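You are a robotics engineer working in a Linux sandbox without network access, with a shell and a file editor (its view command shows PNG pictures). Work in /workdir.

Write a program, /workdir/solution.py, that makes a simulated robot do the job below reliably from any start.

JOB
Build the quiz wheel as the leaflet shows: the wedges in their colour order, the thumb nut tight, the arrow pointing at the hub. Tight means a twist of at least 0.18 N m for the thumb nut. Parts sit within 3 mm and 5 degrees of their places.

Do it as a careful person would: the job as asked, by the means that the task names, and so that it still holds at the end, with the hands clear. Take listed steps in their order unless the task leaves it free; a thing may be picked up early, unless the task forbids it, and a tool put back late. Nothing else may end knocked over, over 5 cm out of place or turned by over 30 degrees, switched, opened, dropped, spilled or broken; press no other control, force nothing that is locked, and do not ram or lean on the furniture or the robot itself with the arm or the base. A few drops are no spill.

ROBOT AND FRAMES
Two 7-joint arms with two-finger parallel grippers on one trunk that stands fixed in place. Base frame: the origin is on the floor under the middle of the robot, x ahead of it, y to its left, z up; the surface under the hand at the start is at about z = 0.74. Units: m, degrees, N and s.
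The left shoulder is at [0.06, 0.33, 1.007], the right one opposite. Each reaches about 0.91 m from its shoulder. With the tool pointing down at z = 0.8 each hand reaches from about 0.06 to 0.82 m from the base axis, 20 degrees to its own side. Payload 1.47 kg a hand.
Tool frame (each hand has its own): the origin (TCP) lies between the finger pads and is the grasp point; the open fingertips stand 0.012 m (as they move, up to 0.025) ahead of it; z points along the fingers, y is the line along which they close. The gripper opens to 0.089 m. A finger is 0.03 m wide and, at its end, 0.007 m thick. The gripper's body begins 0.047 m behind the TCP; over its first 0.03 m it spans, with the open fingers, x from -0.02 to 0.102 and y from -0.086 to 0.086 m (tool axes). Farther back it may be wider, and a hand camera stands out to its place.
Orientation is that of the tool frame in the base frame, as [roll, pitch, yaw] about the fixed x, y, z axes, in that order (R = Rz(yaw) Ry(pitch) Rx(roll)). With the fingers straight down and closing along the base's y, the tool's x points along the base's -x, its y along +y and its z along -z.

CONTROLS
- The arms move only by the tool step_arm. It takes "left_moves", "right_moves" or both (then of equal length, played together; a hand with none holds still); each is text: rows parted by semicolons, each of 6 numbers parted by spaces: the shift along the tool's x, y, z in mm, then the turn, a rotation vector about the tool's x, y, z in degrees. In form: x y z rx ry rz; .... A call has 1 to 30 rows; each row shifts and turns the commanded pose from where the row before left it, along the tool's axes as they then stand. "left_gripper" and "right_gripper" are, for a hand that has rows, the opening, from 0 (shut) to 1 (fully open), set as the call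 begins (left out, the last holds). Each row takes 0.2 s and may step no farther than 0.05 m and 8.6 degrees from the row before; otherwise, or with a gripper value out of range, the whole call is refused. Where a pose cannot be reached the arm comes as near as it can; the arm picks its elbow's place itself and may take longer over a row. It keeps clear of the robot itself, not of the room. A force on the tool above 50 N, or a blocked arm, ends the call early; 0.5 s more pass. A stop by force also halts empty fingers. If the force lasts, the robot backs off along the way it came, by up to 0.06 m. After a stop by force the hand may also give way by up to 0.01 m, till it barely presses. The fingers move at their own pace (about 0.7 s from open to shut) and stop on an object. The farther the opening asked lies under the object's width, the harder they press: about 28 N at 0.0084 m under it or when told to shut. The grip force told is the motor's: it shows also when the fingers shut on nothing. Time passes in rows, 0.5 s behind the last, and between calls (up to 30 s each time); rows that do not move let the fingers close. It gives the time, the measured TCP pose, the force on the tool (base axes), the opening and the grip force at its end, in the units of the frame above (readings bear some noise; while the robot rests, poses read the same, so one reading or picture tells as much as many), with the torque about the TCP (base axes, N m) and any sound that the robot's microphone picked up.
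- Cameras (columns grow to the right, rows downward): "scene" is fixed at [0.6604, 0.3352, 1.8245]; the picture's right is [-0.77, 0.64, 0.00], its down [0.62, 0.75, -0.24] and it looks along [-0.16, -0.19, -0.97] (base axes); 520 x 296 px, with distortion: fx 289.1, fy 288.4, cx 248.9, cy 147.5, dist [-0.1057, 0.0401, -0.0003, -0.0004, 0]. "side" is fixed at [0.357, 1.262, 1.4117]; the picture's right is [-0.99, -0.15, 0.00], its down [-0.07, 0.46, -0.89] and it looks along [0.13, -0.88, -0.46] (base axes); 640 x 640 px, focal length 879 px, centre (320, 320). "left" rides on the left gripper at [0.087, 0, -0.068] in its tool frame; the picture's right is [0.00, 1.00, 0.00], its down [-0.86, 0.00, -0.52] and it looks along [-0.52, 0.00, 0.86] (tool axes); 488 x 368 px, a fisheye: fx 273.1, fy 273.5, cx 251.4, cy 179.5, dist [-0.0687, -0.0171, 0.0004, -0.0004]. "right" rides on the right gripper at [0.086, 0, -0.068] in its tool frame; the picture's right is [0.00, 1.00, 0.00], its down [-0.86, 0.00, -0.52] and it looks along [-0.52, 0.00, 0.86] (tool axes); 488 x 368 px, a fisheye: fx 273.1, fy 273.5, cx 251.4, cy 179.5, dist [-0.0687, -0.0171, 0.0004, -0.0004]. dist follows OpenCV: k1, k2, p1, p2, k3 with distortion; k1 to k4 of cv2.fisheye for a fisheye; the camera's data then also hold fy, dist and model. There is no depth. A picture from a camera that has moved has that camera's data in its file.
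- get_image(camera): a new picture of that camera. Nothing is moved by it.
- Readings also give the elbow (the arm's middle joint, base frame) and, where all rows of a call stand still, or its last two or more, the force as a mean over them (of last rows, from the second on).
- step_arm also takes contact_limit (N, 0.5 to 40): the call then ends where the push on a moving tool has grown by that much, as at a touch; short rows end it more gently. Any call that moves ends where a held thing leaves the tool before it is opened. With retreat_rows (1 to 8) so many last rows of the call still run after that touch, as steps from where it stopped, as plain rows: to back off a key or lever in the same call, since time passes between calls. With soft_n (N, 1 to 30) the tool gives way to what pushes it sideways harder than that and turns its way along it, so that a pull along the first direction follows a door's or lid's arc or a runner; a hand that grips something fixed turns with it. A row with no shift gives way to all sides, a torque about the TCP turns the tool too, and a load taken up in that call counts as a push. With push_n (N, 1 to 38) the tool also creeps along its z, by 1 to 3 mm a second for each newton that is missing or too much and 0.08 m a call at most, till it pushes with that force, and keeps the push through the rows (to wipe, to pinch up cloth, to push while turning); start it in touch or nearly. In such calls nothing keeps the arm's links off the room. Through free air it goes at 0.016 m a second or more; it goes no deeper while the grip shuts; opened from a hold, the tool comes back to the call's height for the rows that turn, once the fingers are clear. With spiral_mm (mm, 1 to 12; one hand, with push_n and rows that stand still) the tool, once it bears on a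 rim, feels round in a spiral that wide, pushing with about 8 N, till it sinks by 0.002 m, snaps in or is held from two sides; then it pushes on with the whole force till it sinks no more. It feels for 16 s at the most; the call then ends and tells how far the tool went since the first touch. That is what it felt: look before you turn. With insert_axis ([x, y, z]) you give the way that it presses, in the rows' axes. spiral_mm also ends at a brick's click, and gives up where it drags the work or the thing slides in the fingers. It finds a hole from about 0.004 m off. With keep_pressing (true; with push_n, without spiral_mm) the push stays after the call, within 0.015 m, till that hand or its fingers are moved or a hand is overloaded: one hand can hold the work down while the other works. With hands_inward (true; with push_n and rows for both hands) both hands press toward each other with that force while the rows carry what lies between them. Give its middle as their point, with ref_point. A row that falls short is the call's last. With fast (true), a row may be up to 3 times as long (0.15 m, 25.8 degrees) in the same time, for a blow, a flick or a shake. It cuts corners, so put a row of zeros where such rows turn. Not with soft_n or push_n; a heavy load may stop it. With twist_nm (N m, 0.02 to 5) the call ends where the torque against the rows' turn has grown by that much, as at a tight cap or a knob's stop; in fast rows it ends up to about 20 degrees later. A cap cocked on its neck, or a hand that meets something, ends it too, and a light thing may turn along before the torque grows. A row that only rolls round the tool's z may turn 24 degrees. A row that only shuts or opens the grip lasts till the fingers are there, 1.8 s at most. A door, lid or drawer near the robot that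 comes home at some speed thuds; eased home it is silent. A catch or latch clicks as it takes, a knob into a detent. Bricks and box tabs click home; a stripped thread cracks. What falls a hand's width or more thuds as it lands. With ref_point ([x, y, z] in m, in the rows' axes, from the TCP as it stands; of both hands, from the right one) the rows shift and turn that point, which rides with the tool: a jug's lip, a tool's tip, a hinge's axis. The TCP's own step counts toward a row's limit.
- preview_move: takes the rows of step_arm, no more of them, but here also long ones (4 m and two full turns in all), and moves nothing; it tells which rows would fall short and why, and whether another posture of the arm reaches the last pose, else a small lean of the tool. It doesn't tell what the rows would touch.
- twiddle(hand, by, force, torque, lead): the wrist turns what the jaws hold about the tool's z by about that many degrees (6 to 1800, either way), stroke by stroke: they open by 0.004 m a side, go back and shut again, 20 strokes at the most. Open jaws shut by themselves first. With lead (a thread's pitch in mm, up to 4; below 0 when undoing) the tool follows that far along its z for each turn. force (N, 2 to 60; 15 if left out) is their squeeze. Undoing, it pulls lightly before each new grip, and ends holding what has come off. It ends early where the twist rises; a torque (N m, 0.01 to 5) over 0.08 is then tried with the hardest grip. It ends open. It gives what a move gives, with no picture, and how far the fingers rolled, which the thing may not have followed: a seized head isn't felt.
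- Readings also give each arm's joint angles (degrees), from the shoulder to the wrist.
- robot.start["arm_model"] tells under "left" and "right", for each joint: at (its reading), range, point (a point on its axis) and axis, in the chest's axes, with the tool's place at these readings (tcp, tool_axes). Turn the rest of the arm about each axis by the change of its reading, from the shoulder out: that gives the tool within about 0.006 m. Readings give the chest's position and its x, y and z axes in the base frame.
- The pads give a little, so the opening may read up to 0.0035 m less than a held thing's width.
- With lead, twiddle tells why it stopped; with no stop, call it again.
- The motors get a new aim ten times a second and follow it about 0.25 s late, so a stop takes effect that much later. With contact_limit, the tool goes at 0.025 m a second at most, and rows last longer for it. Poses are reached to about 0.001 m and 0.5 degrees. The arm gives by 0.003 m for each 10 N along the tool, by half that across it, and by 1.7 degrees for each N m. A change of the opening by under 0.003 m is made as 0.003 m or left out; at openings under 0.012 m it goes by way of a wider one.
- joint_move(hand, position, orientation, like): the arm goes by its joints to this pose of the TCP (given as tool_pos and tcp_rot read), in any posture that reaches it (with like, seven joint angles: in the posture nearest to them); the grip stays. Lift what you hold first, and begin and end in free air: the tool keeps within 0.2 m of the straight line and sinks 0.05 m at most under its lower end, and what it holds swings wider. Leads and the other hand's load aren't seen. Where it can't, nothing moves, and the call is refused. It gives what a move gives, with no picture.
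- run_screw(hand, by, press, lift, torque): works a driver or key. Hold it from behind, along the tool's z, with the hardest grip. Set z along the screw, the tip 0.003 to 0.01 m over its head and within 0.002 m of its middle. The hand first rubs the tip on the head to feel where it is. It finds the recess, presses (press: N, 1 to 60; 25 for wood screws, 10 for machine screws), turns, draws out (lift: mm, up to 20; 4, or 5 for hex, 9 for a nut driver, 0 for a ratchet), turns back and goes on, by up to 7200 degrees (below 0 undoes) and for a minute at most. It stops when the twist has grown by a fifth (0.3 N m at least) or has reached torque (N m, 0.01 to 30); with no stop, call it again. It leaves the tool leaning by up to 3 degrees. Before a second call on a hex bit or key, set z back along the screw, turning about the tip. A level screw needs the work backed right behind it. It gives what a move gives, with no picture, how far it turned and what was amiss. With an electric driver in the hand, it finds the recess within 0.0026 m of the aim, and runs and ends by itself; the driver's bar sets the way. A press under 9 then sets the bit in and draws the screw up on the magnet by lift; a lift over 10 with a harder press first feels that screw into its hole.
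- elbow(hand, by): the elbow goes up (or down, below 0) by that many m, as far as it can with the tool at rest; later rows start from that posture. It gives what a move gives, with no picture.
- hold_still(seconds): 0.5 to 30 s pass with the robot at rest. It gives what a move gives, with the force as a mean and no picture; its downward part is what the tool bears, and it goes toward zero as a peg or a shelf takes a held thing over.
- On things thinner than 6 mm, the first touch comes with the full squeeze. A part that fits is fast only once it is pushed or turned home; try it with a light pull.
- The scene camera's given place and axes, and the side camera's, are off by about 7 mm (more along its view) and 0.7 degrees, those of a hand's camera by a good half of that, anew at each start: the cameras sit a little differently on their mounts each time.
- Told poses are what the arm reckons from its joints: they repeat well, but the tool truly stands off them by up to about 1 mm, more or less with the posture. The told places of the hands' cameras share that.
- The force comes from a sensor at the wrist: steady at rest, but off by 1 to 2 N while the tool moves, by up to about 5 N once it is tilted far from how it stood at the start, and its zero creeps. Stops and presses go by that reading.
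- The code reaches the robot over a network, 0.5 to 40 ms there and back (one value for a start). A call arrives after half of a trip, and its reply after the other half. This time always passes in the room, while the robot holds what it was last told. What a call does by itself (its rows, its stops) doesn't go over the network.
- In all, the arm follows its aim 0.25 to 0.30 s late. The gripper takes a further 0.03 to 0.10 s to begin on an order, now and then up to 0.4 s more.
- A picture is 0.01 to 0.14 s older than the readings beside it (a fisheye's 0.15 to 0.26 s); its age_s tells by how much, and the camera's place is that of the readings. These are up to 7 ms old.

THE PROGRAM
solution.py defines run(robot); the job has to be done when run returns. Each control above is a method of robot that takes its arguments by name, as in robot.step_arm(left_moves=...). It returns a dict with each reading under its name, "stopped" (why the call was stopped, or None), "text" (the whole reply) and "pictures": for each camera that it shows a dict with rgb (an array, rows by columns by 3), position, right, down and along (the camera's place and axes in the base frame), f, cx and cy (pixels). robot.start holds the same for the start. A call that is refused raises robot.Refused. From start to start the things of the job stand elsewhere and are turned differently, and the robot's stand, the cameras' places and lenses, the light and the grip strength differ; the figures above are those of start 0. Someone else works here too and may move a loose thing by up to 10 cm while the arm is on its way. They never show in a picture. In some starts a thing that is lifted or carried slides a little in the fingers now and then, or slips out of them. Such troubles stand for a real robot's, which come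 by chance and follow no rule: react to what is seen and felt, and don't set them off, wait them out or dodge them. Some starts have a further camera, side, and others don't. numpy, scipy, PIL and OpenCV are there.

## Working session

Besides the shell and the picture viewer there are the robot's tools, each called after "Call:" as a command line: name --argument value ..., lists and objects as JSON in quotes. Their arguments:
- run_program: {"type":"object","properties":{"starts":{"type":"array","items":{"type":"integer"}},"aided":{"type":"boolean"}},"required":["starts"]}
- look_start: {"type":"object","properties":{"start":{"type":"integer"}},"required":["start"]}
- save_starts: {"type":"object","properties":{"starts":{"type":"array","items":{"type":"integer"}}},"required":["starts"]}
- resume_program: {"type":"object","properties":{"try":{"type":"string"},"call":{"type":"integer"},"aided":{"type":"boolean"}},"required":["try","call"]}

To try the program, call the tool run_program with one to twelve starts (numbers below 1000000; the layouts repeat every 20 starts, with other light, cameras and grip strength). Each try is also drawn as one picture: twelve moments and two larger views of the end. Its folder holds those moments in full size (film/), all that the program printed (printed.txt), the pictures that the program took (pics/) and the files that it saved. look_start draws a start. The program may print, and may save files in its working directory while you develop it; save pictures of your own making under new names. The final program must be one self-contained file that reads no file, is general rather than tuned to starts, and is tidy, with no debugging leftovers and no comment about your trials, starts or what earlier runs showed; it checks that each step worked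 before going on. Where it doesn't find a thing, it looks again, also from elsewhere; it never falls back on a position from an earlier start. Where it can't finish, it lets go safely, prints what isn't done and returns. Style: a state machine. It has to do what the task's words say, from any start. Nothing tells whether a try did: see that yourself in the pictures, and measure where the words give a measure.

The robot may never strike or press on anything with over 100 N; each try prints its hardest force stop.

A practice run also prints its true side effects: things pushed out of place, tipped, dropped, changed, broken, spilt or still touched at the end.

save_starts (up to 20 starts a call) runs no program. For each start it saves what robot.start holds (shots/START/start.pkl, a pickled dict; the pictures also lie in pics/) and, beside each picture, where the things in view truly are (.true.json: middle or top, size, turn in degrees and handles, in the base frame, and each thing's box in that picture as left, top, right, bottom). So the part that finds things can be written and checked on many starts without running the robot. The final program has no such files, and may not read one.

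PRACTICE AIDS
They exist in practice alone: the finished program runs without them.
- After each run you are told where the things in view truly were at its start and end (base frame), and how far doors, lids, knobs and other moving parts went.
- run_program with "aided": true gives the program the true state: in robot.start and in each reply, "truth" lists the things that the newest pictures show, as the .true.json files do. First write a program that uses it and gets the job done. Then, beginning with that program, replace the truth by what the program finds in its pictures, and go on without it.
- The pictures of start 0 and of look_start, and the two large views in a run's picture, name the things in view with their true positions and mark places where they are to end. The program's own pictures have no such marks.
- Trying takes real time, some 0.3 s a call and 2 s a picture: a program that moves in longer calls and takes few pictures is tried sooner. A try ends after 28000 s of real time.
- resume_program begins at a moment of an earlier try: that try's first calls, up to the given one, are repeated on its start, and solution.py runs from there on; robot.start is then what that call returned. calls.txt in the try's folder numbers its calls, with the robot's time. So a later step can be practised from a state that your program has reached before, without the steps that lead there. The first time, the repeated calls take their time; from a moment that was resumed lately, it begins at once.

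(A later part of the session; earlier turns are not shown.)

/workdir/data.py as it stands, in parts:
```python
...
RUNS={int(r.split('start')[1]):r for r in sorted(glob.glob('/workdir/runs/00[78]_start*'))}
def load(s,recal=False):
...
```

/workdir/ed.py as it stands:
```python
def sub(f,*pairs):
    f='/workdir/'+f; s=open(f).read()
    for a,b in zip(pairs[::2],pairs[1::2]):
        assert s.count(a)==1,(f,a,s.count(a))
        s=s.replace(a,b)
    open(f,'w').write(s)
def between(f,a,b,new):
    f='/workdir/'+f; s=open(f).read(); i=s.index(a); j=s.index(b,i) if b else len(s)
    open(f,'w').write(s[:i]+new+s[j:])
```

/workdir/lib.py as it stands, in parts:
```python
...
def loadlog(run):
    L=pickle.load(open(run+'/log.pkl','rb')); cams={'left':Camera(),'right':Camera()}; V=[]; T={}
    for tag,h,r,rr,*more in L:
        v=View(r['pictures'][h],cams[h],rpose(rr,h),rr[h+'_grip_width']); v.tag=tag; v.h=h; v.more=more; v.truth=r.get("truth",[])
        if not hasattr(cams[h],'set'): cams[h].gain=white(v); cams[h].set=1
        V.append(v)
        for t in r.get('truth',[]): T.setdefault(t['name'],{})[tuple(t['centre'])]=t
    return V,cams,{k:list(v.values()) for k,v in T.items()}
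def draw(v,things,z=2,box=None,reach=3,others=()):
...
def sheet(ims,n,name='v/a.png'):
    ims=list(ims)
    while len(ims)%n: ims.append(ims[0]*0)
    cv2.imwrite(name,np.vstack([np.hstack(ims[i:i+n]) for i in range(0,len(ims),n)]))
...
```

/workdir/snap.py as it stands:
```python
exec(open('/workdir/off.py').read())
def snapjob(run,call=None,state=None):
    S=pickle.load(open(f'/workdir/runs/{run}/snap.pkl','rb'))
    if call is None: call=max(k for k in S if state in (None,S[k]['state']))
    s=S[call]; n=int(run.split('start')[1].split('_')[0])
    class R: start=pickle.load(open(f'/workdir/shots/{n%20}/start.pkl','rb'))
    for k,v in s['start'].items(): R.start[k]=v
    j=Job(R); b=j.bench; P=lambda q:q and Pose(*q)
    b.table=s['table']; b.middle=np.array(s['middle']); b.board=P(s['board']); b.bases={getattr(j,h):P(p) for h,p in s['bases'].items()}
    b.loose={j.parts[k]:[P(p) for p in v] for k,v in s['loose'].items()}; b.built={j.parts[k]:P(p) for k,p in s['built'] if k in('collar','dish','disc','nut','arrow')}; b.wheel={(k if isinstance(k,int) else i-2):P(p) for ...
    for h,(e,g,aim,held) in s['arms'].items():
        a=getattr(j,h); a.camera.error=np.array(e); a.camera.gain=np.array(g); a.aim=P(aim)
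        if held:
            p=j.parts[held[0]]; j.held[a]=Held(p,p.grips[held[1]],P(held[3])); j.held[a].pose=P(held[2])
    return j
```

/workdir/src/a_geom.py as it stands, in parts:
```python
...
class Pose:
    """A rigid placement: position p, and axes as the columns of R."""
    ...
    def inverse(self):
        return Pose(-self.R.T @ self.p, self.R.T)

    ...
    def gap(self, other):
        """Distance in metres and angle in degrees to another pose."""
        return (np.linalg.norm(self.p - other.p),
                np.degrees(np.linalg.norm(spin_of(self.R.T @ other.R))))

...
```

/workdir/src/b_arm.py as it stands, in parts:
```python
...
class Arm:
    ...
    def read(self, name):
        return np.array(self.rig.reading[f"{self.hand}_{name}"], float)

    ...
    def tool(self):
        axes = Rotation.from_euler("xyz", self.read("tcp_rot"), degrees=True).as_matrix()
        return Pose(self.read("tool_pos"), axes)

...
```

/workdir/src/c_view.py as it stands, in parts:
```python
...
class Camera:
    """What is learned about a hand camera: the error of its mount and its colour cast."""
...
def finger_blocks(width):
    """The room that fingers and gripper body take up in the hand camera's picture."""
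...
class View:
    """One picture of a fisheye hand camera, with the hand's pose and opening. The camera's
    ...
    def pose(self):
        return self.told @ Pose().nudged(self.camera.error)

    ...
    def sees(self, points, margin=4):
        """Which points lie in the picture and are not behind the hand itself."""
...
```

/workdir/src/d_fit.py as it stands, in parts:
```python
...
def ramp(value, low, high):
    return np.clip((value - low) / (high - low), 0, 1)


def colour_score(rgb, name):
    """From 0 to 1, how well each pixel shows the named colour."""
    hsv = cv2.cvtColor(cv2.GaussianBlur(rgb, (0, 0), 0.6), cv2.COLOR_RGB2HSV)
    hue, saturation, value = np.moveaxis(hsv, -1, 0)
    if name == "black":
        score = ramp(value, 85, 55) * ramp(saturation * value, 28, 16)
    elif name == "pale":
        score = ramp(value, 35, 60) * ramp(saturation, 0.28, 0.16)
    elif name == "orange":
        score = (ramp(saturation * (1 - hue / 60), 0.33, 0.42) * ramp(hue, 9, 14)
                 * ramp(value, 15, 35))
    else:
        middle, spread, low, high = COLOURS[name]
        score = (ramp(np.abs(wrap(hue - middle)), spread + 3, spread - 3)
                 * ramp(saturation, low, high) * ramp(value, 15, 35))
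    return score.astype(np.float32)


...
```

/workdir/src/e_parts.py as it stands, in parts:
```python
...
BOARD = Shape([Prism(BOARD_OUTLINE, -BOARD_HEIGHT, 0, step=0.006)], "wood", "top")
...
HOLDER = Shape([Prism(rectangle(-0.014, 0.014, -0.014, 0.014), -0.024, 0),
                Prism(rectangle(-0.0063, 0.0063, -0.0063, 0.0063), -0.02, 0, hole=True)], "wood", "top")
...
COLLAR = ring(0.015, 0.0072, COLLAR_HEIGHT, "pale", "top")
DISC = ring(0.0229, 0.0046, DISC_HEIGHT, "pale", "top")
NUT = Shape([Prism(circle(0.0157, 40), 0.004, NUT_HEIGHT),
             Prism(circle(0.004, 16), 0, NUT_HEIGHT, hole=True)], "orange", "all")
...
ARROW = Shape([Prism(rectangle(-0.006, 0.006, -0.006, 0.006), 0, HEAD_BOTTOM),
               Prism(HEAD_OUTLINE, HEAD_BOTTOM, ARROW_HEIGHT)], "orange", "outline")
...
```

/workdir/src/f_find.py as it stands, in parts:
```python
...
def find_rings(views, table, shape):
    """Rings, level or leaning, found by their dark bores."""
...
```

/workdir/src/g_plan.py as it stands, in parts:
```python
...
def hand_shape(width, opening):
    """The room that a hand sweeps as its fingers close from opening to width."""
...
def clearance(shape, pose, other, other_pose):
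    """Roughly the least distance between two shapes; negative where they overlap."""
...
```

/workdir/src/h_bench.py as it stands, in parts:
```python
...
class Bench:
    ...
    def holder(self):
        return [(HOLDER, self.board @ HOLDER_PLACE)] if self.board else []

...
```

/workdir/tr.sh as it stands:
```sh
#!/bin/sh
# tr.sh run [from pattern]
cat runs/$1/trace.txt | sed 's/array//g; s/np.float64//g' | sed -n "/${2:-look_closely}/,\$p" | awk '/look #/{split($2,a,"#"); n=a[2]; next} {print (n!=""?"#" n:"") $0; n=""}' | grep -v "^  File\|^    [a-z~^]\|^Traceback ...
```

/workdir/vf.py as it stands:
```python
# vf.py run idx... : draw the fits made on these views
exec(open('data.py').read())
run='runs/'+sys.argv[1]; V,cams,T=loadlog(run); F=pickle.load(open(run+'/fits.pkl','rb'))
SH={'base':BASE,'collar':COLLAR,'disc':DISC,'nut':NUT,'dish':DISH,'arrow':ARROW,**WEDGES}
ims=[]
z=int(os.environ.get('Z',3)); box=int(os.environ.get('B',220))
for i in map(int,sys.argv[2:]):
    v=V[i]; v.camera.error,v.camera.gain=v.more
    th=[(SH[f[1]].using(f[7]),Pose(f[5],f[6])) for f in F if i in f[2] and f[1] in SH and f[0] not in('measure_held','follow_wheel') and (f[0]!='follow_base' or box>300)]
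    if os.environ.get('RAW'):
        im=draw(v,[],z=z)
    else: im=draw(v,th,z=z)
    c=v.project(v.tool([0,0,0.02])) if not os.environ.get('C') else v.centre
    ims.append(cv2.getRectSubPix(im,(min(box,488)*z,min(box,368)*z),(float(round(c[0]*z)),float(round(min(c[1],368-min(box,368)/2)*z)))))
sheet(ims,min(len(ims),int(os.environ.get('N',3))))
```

```bash
cd /workdir; cp -r src src_017; ./tr.sh 017_start19 "STATE ARROW" 200 | head -24; echo; ./tr.sh 017_start10 "STATE DISC" 260 | head -40
```

```text
STATE ARROW call 496 t 935.0
#98  look_closely call 506 cpu 2.4 ('arrow', '[ 279.9 -511.6  745.1] yaw 47.2 tilt 82.3')
  plan_grip call 506 cpu 0.9 ('point', 'cost 6.3 lean 16 roll 81 open 19')
#99   fit take arrow sup 0.95 n103 moved [-0.2 -0.2 -0.5] [-0.2 -0.2  0. ]
   call 512 step_arm right {'contact_limit': 4} -> row 9 (right): touch [ 241.5 -460.7  788.5] F [0.4, -1.3, 0.5] T [0.18, 0.02, 0.02] w 0.0183 t 962.3
  take SETBACK something is in the fingers' way at the arrow
SETBACK ARROW something is in the fingers' way at the arrow
#100   fit follow_base group2 sup 0.86 n274 moved [-0.4 -0.2 -0. ] [0. 0. 0.]
  follow_wheel call 518 cpu 0.7 {0: '-0.5/-0.5', 1: '-0.4/-0.8', 2: '-0.8/-0.0', 3: '-0.8/0.5', 4: '-1.5/0.2', 5: '0.2/-0.6', 6: '-0.5/0.1', 7: '-0.6/-1.0'}
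STATE ARROW call 518 t 973.0
#102  look_closely call 528 cpu 3.4 ('arrow', '[ 280.  -511.8  745.2] yaw 47.2 tilt 82.6')
  plan_grip call 528 cpu 0.9 ('point', 'cost 6.3 lean 16 roll 81 open 19')
#103   fit take arrow sup 0.92 n103 moved [-0.1 -0.3 -0.5] [ 0.1 -0.2  0. ]
   call 534 step_arm right {'contact_limit': 4} -> row 9 (right): touch [ 241.4 -460.7  788.5] F [0.3, -0.9, 0.7] T [0.14, -0.04, 0.0] w 0.0192 t 1003.7
  take SETBACK something is in the fingers' way at the arrow
SETBACK ARROW something is in the fingers' way at the arrow
#104   fit follow_base group2 sup 0.86 n274 moved [-0.1 -0.4 -0. ] [ 0.  0. -0.]
  follow_wheel call 540 cpu 0.7 {0: '-0.5/-0.5', 1: '-0.4/-0.7', 2: '-0.8/0.1', 3: '-0.8/0.3', 4: '-1.5/0.2', 5: '0.1/-0.5', 6: '-0.5/0.2', 7: '-0.6/-0.9'}
STATE ARROW call 540 t 1014.5
#106  look_closely call 550 cpu 3.1 ('arrow', '[ 279.9 -511.9  745.4] yaw 47.2 tilt 82.5')
  plan_grip call 550 cpu 1.2 ('point', 'cost 6.3 lean 16 roll 81 open 19')
#107   fit take arrow sup 0.95 n103 moved [-0.   0.2 -0.6] [-0.1 -0.2  0.1]
   call 556 step_arm right {'contact_limit': 4} -> row 9 (right): touch [ 241.8 -460.9  788.4] F [-0.2, -1.3, 0.9] T [0.18, 0.01, 0.02] w 0.0189 t 1045.5
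  take SETBACK something is in the fingers' way at the arrow

STATE DISC call 472 t 705.3
#99  overlook call 479 cpu 1.6 (([ 375., -259.,  739.]), '[ 409.9 -249.7  751.5] yaw -2.3 tilt 0.0', {'disc': []})
#101  overlook call 485 cpu 4.5 (([335., -89., 739.]), '[ 409.8 -248.7  751.9] yaw -2.3 tilt 0.0', {'disc': [([433., -89., 758.])]})
#105  look_closely call 504 cpu 1.1 ('disc', None)
#107  overlook call 511 cpu 1.5 (([ 315., -409.,  739.]), '[ 409.6 -249.5  750.9] yaw -2.2 tilt 0.0', {'disc': []})
#109  overlook call 517 cpu 1.5 (([ 515., -389.,  739.]), '[ 409.5 -249.5  750.8] yaw -2.3 tilt 0.0', {'disc': []})
#111  overlook call 523 cpu 3.8 (([515., -69., 739.]), '[ 409.5 -249.5  750.8] yaw -2.3 tilt 0.0', {'disc': [([430., -98., 750.])]})
#115  look_closely call 542 cpu 0.4 ('disc', None)
#117  overlook call 550 cpu 2.1 (([375., 231., 739.]), '[ 409.5 -249.5  750.8] yaw -2.3 tilt 0.0', {'disc': []})
SETBACK DISC the disc is nowhere in view
#118   fit follow_base group2 sup 0.89 n268 moved [-0.1 -0.3  0. ] [0. 0. 0.]
  follow_wheel call 555 cpu 0.7 {0: '-3.1/0.3', 1: '-3.2/-0.2', 2: '-3.6/0.1', 3: '-4.3/1.3', 4: '-5.5/0.9', 5: '-5.2/1.2', 6: '-4.4/0.5', 7: '-4.6/1.3'}
STATE DISC call 555 t 816.9
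#120  overlook call 562 cpu 1.7 (([ 375., -259.,  739.]), '[ 409.6 -250.   751.7] yaw -2.3 tilt 0.0', {'disc': []})
#122  overlook call 568 cpu 2.1 (([335., -89., 739.]), '[ 410.2 -250.2  751.8] yaw -2.2 tilt 0.0', {'disc': []})
#124  overlook call 574 cpu 1.5 (([ 315., -409.,  739.]), '[ 409.6 -249.9  751.1] yaw -2.2 tilt 0.0', {'disc': []})
#126  overlook call 580 cpu 1.6 (([ 515., -389.,  739.]), '[ 409.4 -249.7  751.2] yaw -2.3 tilt 0.0', {'disc': []})
#128  overlook call 586 cpu 3.0 (([515., -69., 739.]), '[ 409.4 -249.7  751.2] yaw -2.3 tilt 0.0', {'disc': []})
#130  overlook call 593 cpu 2.3 (([375., 231., 739.]), '[ 409.4 -249.7  751.2] yaw -2.3 tilt 0.0', {'disc': [([ 82., 376., 745.]), ([ 92., 388., 747.]), ([423.,  42., 808.])]})
  look_closely SETBACK left hand: the arm fell short
SETBACK DISC left hand: the arm fell short
#131   fit follow_base group2 sup 0.88 n267 moved [ 0.2  0.2 -0. ] [-0.  0. -0.]
  follow_wheel call 599 cpu 0.6 {0: '-3.1/0.7', 1: '-3.3/-0.2', 2: '-3.5/0.0', 3: '-4.2/1.2', 4: '-4.7/-0.0', 5: '-5.1/1.1', 6: '-4.4/0.5', 7: '-4.7/1.5'}
STATE DISC call 599 t 878.6
  look_closely SETBACK left hand: the arm fell short
SETBACK DISC left hand: the arm fell short
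#132   fit follow_base group2 sup 0.88 n266 moved [ 0.1 -0.1  0. ] [0. 0. 0.]
  follow_wheel call 605 cpu 0.8 {0: '-3.1/0.4', 1: '-3.2/-0.2', 2: '-3.5/0.1', 3: '-4.3/1.1', 4: '-5.2/1.5', 5: '-5.1/1.1', 6: '-4.4/0.6', 7: '-4.7/1.4'}
STATE DISC call 605 t 887.7
#138  look_closely call 631 cpu 1.5 ('disc', None)
#140  overlook call 638 cpu 1.6 (([ 375., -259.,  739.]), '[ 409.8 -249.7  751.3] yaw -2.2 tilt 0.0', {'disc': []})
#142  overlook call 644 cpu 4.0 (([335., -89., 739.]), '[ 410.  -249.2  751.9] yaw -2.2 tilt 0.0', {'disc': [([432., -90., 754.])]})
#146  look_closely call 663 cpu 0.5 ('disc', None)
#148  overlook call 670 cpu 1.1 (([ 315., -409.,  739.]), '[ 409.8 -249.5  751. ] yaw -2.2 tilt 0.0', {'disc': []})
#150  overlook call 676 cpu 1.4 (([ 515., -389.,  739.]), '[ 409.6 -249.8  750.9] yaw -2.3 tilt 0.0', {'disc': []})
#152  overlook call 682 cpu 4.4 (([515., -69., 739.]), '[ 409.6 -249.8  750.9] yaw -2.3 tilt 0.0', {'disc': [([428., -92., 752.])]})
#156  look_closely call 701 cpu 0.5 ('disc', None)
   call 704 joint_move right {} ->  [ 349.9 -439.8  999.1] F [-0.3, 0.0, 0.7] T [0.01, -0.03, 0.01] w 0.0887 t 1013.2
#158  overlook call 710 cpu 1.9 (([375., 231., 739.]), '[ 409.6 -249.8  750.9] yaw -2.3 tilt 0.0', {'disc': []})
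SETBACK DISC the disc is nowhere in view
```

```bash
cd /workdir; C=1 RAW=1 B=300 Z=2 N=3 python3 vf.py 017_start10 102 103 104 105 100 101; cp v/a.png v/b.png; B=360 Z=2 N=3 python3 vf.py 017_start19 97 98 99; ./tr.sh 017_start10 "STATE SURVEY" 330 | head -12; cat data.py; grep -n "^def " lib.py
```

```text
STATE SURVEY call 0 t 0.0
   call 1 joint_move left {} ->  [ 350.2  439.9 1000. ] F [0.2, -0.3, 0.6] T [0.05, 0.03, 0.01] w 0.0887 t 5.4
   call 2 joint_move right {} ->  [ 349.6 -440.3 1000. ] F [0.0, 0.1, 0.0] T [-0.01, 0.0, 0.0] w 0.0887 t 8.9
#4  learn_base call 17 cpu 2.1 ('right', '[420.   31.3 761.3] yaw -0.2 tilt 0.0')
#6  overlook call 23 cpu 7.4 (([ 375., -259.,  739.]), '[ 409.6 -249.8  751.2] yaw -2.3 tilt 0.0', {'collar': [([ 320., -109.,  750.]), ([269., 166., 733.])], 'dish': [([ 450., -251.,  748.])], 'disc': [], 'nut': [([ 311., -220.,  751.])], 'arrow': [([ 228., -271.,  744.])]})
#11  learn_base call 39 cpu 1.7 ('left', '[420.   32.  761.8] yaw -0.8 tilt 0.0')
#13  overlook call 45 cpu 14.2 (([375., 321., 739.]), '[ 409.6 -249.8  751.2] yaw -2.3 tilt 0.0', {'green wedge': [([307., 329., 748.])], 'red wedge': [([431., 555., 739.]), ([307., 232., 748.]), ([339., 246., 767.])], 'yellow wedge': [([537., 213., 746.]), ([405., 231., 746.])], 'blue wedge': [([502., 331., 747.]), ([404., 332.
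STATE COLLAR call 45 t 81.4
#15  look_closely call 55 cpu 1.3 ('collar', '[ 320.1 -109.6  751.1] yaw 0.0 tilt 0.9')
  plan_grip call 55 cpu 1.0 ('round', 'cost 0.0 lean 1 roll -40 open 44')
#16   fit take collar sup 0.93 n56 moved [-0.4  0.4 -0.2] [ 0.4 -0.4 -0. ]
   call 61 step_arm right {'contact_limit': 4} ->  [ 320.  -109.5  777.3] F [0.3, -0.2, 0.2] T [0.05, 0.04, 0.0] w 0.0436 t 118.9
import os
os.environ['OPENBLAS_NUM_THREADS']='1'
exec(open('/workdir/lib.py').read())
import time,sys
RUNS={int(r.split('start')[1]):r for r in sorted(glob.glob('/workdir/runs/00[78]_start*'))}
def load(s,recal=False):
    run=RUNS[s]; V,cams,T=loadlog(run); f=run+'/cal.pkl'
    if recal or not os.path.exists(f):
        out={}
        for h in ('right','left'):
            vs=[v for v in V if v.h==h]; balance_colours(vs[0])
            t=time.time(); b=find_base(vs[0],0.74); t1=time.time()-t
            if b is None: print(s,h,'no base in mid'); b=find_base(vs[1],0.74)
            b,sup=calibrate(cams[h],vs[:5],BASE,b)
            tr=T['quiz wheel base'][0]
            print(s,h,'sup %.2f'%sup,(b([.015,0,0])-[*tr['centre'][:2],0.762])*1000,'yaw %.2f'%wrap(b.yaw-tr['yaw']-90),cams[h].error*1000,cams[h].gain,'%.1f %.1f'%(t1,time.time()-t))
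            out[h]=(cams[h].error,cams[h].gain,b.p,b.R)
        pickle.dump(out,open(f,'wb'))
    out=pickle.load(open(f,'rb'))
    for h in out: cams[h].error,cams[h].gain=out[h][:2]
    return V,T,Pose(*out['right'][2:])
def tagged(V,tag,h=None): return [v for v in V if v.tag==tag and h in (None,v.h)]
4:def rpose(r,h): return Pose(r[h+'_tool_pos'],Rotation.from_euler('xyz',r[h+'_tcp_rot'],degrees=True).as_matrix())
5:def white(v):
8:def loadlog(run):
16:def draw(v,things,z=2,box=None,reach=3,others=()):
30:def sheet(ims,n,name='v/a.png'):
34:def fitdims(make,d0,poses,views,spread,dsp,reaches=(8,5,3,3,2,2,2),bias=0.05):
```

View /workdir/v/b.png

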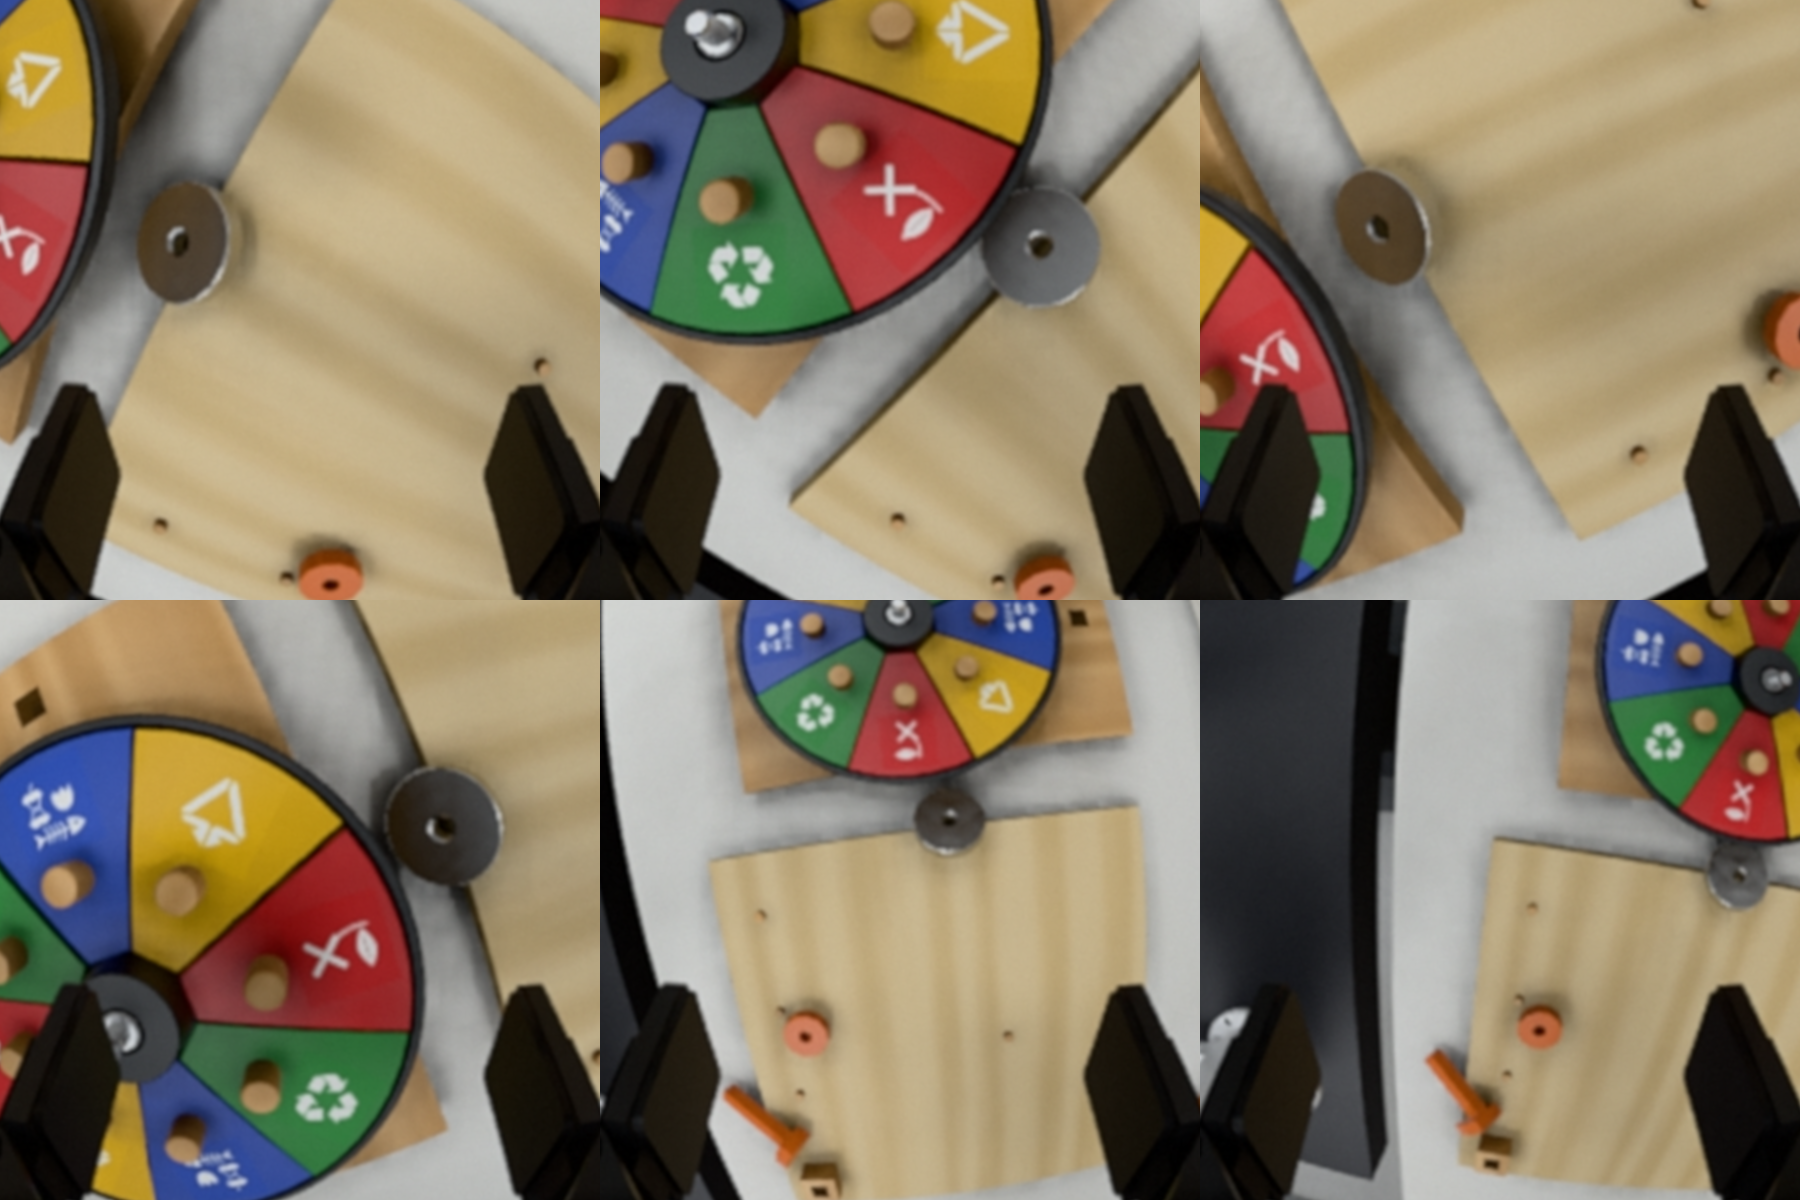

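View /workdir/v/a.png

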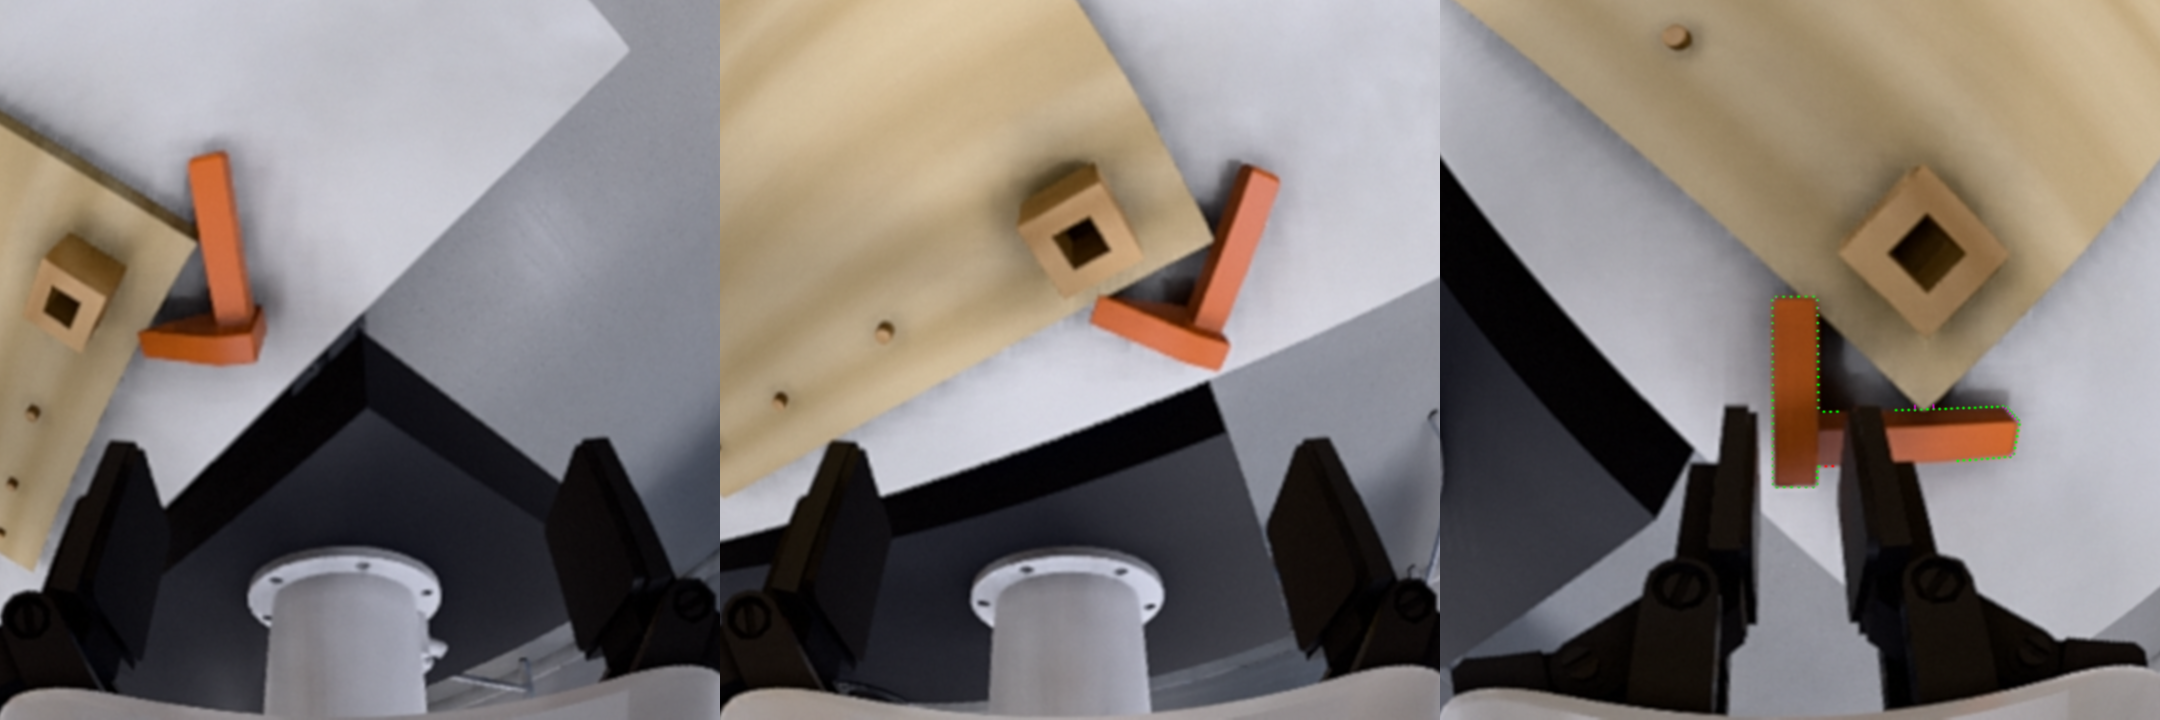

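```bash
cd /workdir; sed -n 1,16p lib.py; cat off.py | head -20; cat > t20.py <<'EOF'
exec(open('snap.py').read())
j=snapjob('017_start19',496); b=j.bench; part=j.parts['arrow']
F=pickle.load(open('runs/017_start19/fits.pkl','rb'))
f=[f for f in F if f[0]=='take' and f[1]=='arrow'][0]; pose=Pose(f[5],f[6]); print(pose.p,pose.R)
V,cams,T=loadlog('runs/017_start19'); v=V[99]; print(v.tool.p,v.tool.R)
stop=Pose([0.2415,-0.4607,0.7885],v.tool.R); h=hand_shape(0.0183,0.0183)
print('tool in arrow',(pose.inverse()@stop).p*1000,(pose.inverse()@stop).R)
print('board',b.board.p,b.board.yaw)
for n,(s,p) in zip(['arrow','holder','board'],[(ARROW,pose),b.holder()[0],(BOARD,b.board)]): print(n,clearance(h,stop,s,p)*1000)
print((stop.inverse()@b.holder()[0][1])(HOLDER.prisms[0].corners)*1000)
EOF
python3 t20.py; grep -n "^51[0-3]" runs/017_start19/calls.txt | cut -c1-400
```

```text
import pickle, json, glob, os
for f in sorted(glob.glob('/workdir/src/[a-g]_*.py')): exec(compile(open(f).read(),f,'exec'))
np.set_printoptions(precision=2,suppress=True,linewidth=170)
def rpose(r,h): return Pose(r[h+'_tool_pos'],Rotation.from_euler('xyz',r[h+'_tcp_rot'],degrees=True).as_matrix())
def white(v):
    im=v.raw; mx=im.max(2); mn=im.min(2); m=(mx>90)&(mx<250)&(mn>0.75*mx)
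    return 1/np.median(im[m]/im[m].mean(1,keepdims=True),0)
def loadlog(run):
    L=pickle.load(open(run+'/log.pkl','rb')); cams={'left':Camera(),'right':Camera()}; V=[]; T={}
    for tag,h,r,rr,*more in L:
        v=View(r['pictures'][h],cams[h],rpose(rr,h),rr[h+'_grip_width']); v.tag=tag; v.h=h; v.more=more; v.truth=r.get("truth",[])
        if not hasattr(cams[h],'set'): cams[h].gain=white(v); cams[h].set=1
        V.append(v)
        for t in r.get('truth',[]): T.setdefault(t['name'],{})[tuple(t['centre'])]=t
    return V,cams,{k:list(v.values()) for k,v in T.items()}
def draw(v,things,z=2,box=None,reach=3,others=()):
exec(open('/workdir/data.py').read())
for f in sorted(glob.glob('/workdir/src/[h-z]_*.py')): exec(compile(open(f).read(),f,'exec'))
W={s:{k:Pose(*v) if isinstance(v,tuple) else v for k,v in w.items()} for s,w in pickle.load(open('/workdir/world.pkl','rb')).items()}
NM={'bearing collar':'collar','hub disc':'disc','thumb nut':'nut','wheel dish':'dish','arrow pointer':'arrow'}
def job(s):
    class R: start=pickle.load(open(f'/workdir/shots/{s}/start.pkl','rb'))
    j=Job(R); w=W[s]; b=j.bench
    b.table=w['table']; b.middle=w['base']([.015,0,-.022]); b.board=w['board']; b.bases={j.left:w['base'],j.right:w['base']}
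    b.loose={j.parts[n]:[w[k]] for k,n in NM.items()}
    return j
[ 0.28 -0.51  0.74] [[ 0.68 -0.1  -0.73]
 [ 0.73  0.08  0.67]
 [-0.01 -0.99  0.13]]
[ 0.24 -0.47  0.81] [[ 0.69  0.72  0.08]
 [ 0.68 -0.68  0.27]
 [ 0.24 -0.13 -0.96]]
tool in arrow [ 11.13 -35.61  67.87] [[ 0.97 -0.01  0.26]
 [-0.26  0.    0.97]
 [-0.01 -1.    0.  ]]
board [ 0.4  -0.32  0.75] 4.905846667173551
arrow 2.311092790893145
holder 8.182513149643603
board 10.118604672474891
[[16.98 32.21 38.52]
 [37.79 50.75 41.25]
 [55.24 30.09 48.51]
 [34.43 11.55 45.77]
 [22.83 29.05 15.46]
 [43.63 47.59 18.19]
 [61.09 26.93 25.45]
 [40.28  8.39 22.71]]
510:510 959.8 s hold_still
511:511 959.9 s get_image
512:512 962.3 s step_arm
513:513 963.3 s step_arm
```

```bash
cd /workdir; cat > t21.py <<'EOF'
# ring finder on all logged view pairs: t21.py name
exec(open('data.py').read())
name=sys.argv[1]; shape={'disc':DISC,'collar':COLLAR,'nut':NUT}[name]; TN={'disc':'hub disc','collar':'bearing collar','nut':'thumb nut'}[name]
def pairs():
    f='/tmp/pairs_%s.pkl'%name
    if os.path.exists(f) and not os.environ.get('NEW'): return pickle.load(open(f,'rb'))
    out=[]
    for run in sorted(glob.glob('runs/0*_start*')):
        if not os.path.exists(run+'/log.pkl') or int(run[5:8])<7: continue
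        if int(run[5:8]) in(7,8): V,T,_=load(int(run.split('start')[1])) if RUNS[int(run.split('start')[1])].endswith(run) else ([],0,0)
        elif int(run[5:8])>=17: V,_,T=loadlog(run)
        else: continue
        i=0
        while i<len(V)-1:
            a,b=V[i:i+2]
            ok=a.tag==b.tag and a.h==b.h=='right' and a.tag not in('cal','mid') and 0.06<np.linalg.norm(a.tool.p-b.tool.p)<0.16 and a.tool.gap(b.tool)[1]<40
            t=[t for t in a.truth if t['name']==TN]
            if ok and t:
                if a.more: a.camera.error,a.camera.gain=a.more
                c=np.array(t[0]['centre'])
                if a.sees(c[None],25)[0] and b.sees(c[None],25)[0] and c[2]<0.79 and np.abs(a.camera.error).sum()>0 and a.tool.p[2]>0.8:
                    out.append((run[5:],i,c,t[0]['tilt'],[(v.raw.astype(np.uint8),v.told.p,v.told.R,v.focal,v.centre,v.dist,v.tool.p,v.tool.R,v.camera.error.copy(),v.camera.gain.copy()) for v in (a,b)]))
                i+=1
            i+=1
    pickle.dump(out,open(f,'wb')); return out
def mk(d):
    v=View.__new__(View); v.raw=d[0].astype(np.float32); v.told=Pose(d[1],d[2]); v.focal,v.centre,v.dist=d[3:6]; v.tool=Pose(d[6],d[7]); v.camera=Camera(); v.camera.error,v.camera.gain=d[8:10]; v.fingers=finger_blocks(.089); v.maps={}; return v
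if __name__=='__main__':
    res={'near':[],'far':[]}; t0=time.time()
    for run,i,c,tilt,ds in pairs():
        vs=[mk(d) for d in ds]; dist=np.linalg.norm(vs[0].pose.p-c)
        if dist>0.45: continue
        fits=find_rings(vs,0.74,shape); h=shape.prisms[1].height/2
        good=[f for f in fits if np.linalg.norm(f.pose(h*Z)-c)<0.008]; bad=[f for f in fits if f not in good]
        k='near' if dist<0.24 else 'far'
        e=np.linalg.norm(good[0].pose(h*Z)-c)*1000 if good else None
        res[k].append((bool(good),len(bad),good[0].support if good else 0,e))
        if not good or (k=='near' and (bad or e>2.5 or abs(good[0].pose.tilt-tilt)>5 or good[0].support<0.7)):
            print(run,i,k,'d%.2f'%dist,'tilt',tilt,['%.2f n%d e%.1f t%.0f'%(f.support,f.count,np.linalg.norm(f.pose(h*Z)-c)*1000,f.pose.tilt) for f in fits])
    for k,r in res.items(): print(k,len(r),'found',sum(x[0] for x in r),'false',sum(x[1] for x in r),'sup %.2f'%np.mean([x[2] for x in r if x[0]]),'err %.2f'%np.mean([x[3] for x in r if x[0]]))
    print('%.0f s'%(time.time()-t0))
EOF
NEW=1 python3 t21.py disc
```

```text
017_start10 5 far d0.41 tilt 33 []
017_start10 20 far d0.34 tilt 33 []
017_start10 100 far d0.35 tilt 33 ['0.66 n132 e8.2 t34']
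017_start10 102 near d0.21 tilt 33 []
017_start10 104 near d0.20 tilt 33 []
017_start10 112 near d0.20 tilt 33 []
017_start10 114 near d0.20 tilt 33 []
017_start10 119 far d0.41 tilt 33 []
017_start10 121 far d0.34 tilt 33 []
017_start10 127 far d0.37 tilt 33 []
017_start10 135 near d0.20 tilt 33 []
017_start10 137 near d0.20 tilt 33 []
017_start10 143 near d0.20 tilt 33 []
017_start10 145 near d0.20 tilt 33 []
017_start10 153 near d0.20 tilt 33 []
017_start10 155 near d0.20 tilt 33 []
017_start10 160 far d0.41 tilt 33 []
017_start10 162 far d0.34 tilt 33 []
017_start10 168 far d0.37 tilt 33 []
017_start10 173 far d0.40 tilt 33 []
017_start10 175 far d0.34 tilt 33 []
017_start10 189 far d0.36 tilt 33 []
017_start10 195 near d0.20 tilt 33 []
017_start10 197 near d0.20 tilt 33 []
017_start18 88 near d0.20 tilt 0 ['0.97 n162 e1.5 t1', '0.60 n86 e212.7 t42', '0.51 n97 e270.4 t44', '0.51 n172 e214.4 t23']
017_start19 14 near d0.19 tilt 0 ['0.98 n172 e0.6 t0', '0.62 n88 e209.5 t70', '0.55 n176 e167.1 t21']
017_start19 84 near d0.20 tilt 0 ['0.99 n172 e0.6 t1', '0.55 n177 e162.5 t26', '0.54 n88 e230.4 t56']
017_start9 14 near d0.21 tilt 0 []
near 23 found 10 false 7 sup 0.98 err 0.70
far 37 found 25 false 2 sup 0.91 err 1.30
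55 s
```

```bash
cd /workdir; cat > e1.py <<'EOF'
from ed import *
sub('src/d_fit.py','''    elif name == "orange":
''','''    elif name == "steel":
        score = np.maximum(ramp(value, 140, 110), ramp(saturation, 0.28, 0.16))
    elif name == "orange":
''')
sub('src/e_parts.py','DISC_HEIGHT, "pale", "top")','DISC_HEIGHT, "steel", "top")')
EOF
python3 e1.py; python3 t21.py disc
```

```text
017_start10 5 far d0.41 tilt 33 []
017_start10 20 far d0.34 tilt 33 []
017_start10 102 near d0.21 tilt 33 ['0.62 n167 e1.0 t32']
017_start10 104 near d0.20 tilt 33 ['0.74 n159 e2.9 t31']
017_start10 112 near d0.20 tilt 33 ['0.67 n160 e1.0 t35']
017_start10 137 near d0.20 tilt 33 ['0.64 n168 e0.6 t32']
017_start10 143 near d0.20 tilt 33 ['0.58 n168 e1.6 t30']
017_start10 145 near d0.20 tilt 33 ['0.74 n162 e2.5 t31']
017_start10 153 near d0.20 tilt 33 ['0.63 n174 e4.1 t23']
017_start10 160 far d0.41 tilt 33 ['0.76 n76 e383.5 t47']
017_start10 173 far d0.40 tilt 33 ['0.82 n86 e130.1 t53', '0.60 n128 e163.2 t19', '0.58 n76 e266.9 t26', '0.55 n72 e267.6 t36']
017_start10 195 near d0.20 tilt 33 ['0.69 n162 e1.8 t32']
017_start18 88 near d0.20 tilt 0 ['0.97 n162 e1.5 t1', '0.60 n176 e218.3 t21', '0.60 n170 e218.5 t22', '0.57 n51 e267.7 t33']
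017_start19 5 far d0.40 tilt 0 []
017_start19 14 near d0.19 tilt 0 ['0.98 n172 e0.6 t0', '0.94 n67 e482.7 t20', '0.60 n88 e209.8 t70', '0.55 n177 e166.8 t21', '0.53 n176 e190.1 t24']
017_start19 84 near d0.20 tilt 0 ['0.99 n172 e0.6 t1', '0.63 n175 e168.6 t20', '0.54 n88 e230.4 t57', '0.51 n174 e190.3 t32']
017_start3 88 near d0.20 tilt 0 ['0.99 n150 e0.9 t2', '0.60 n70 e203.8 t38']
017_start6 18 near d0.21 tilt 0 ['1.00 n88 e357.9 t39', '1.00 n92 e163.7 t47', '1.00 n94 e156.1 t47', '1.00 n90 e189.3 t47', '1.00 n94 e149.7 t47', '1.00 n88 e261.2 t40', '1.00 n68 e187.1 t40', '1.00 n74 e240.4 t39', '1.00 n140 e0.6 t2', '0.71 n92 e308.5 t48', '0.61 n58 e181.9 t42', '0.59 n172 e221.2 t42']
017_start6 86 near d0.19 tilt 0 ['1.00 n144 e0.3 t1', '1.00 n90 e172.2 t46', '1.00 n94 e108.3 t46', '1.00 n92 e130.9 t46', '1.00 n90 e214.7 t38', '1.00 n88 e217.0 t38', '1.00 n90 e201.3 t38', '1.00 n88 e244.5 t38', '1.00 n92 e157.8 t35', '1.00 n90 e211.3 t35', '1.00 n88 e230.5 t35', '1.00 n92 e171.8 t35', '1.00 n90 e229.4 t35', '1.00 n88 e259.2 t35', '1.00 n81 e275.5 t35', '1.00 n88 e230.5 t38', '1.00 n53 e214.3 t38', '1.00 n94 e138.6 t35', '0.99 n85 e186.7 t38', '0.99 n88 e254.5 t35', '0.86 n105 e171.2 t35', '0.76 n122 e150.1 t35', '0.60 n104 e166.7 t43', '0.59 n52 e285.7 t33', '0.54 n180 e184.8 t35', '0.53 n180 e181.4 t34', '0.52 n135 e181.4 t43', '0.50 n184 e149.9 t35']
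017_start9 14 near d0.21 tilt 0 ['1.00 n75 e145.3 t46', '1.00 n89 e175.3 t46', '1.00 n57 e150.5 t46', '0.99 n88 e346.4 t39']
near 23 found 22 false 53 sup 0.82 err 1.37
far 37 found 32 false 183 sup 0.89 err 1.18
318 s
```

```bash
cd /workdir; cat > t22.py <<'EOF'
import sys
__name__='x'; exec(open('t21.py').read())
P={(r,i):(c,ds) for r,i,c,t,ds in pairs()}
ims=[]
for a in sys.argv[2:]:
    r,i=a.split(':'); c,ds=P[(r,int(i))]; vs=[mk(d) for d in ds]; fits=find_rings(vs,0.74,shape)
    print([(f.pose.p*1000).round().tolist()+['%.2f'%f.support,f.count] for f in fits[:6]])
    ims+=[draw(v,[(shape,f.pose) for f in fits[:8]],z=2) for v in vs]
sheet(ims,2)
EOF
python3 t22.py disc 017_start6:86 017_start9:14
```

```text
[[392.0, -252.0, 752.0, '1.00', 144], [231.0, -302.0, 737.0, '1.00', 90], [305.0, -260.0, 813.0, '1.00', 94], [266.0, -259.0, 772.0, '1.00', 92], [186.0, -201.0, 749.0, '1.00', 90], [179.0, -269.0, 743.0, '1.00', 88]]
[[263.0, -222.0, 771.0, '1.00', 75], [227.0, -234.0, 733.0, '1.00', 89], [250.0, -240.0, 757.0, '1.00', 57], [168.0, -20.0, 734.0, '0.99', 88]]
```

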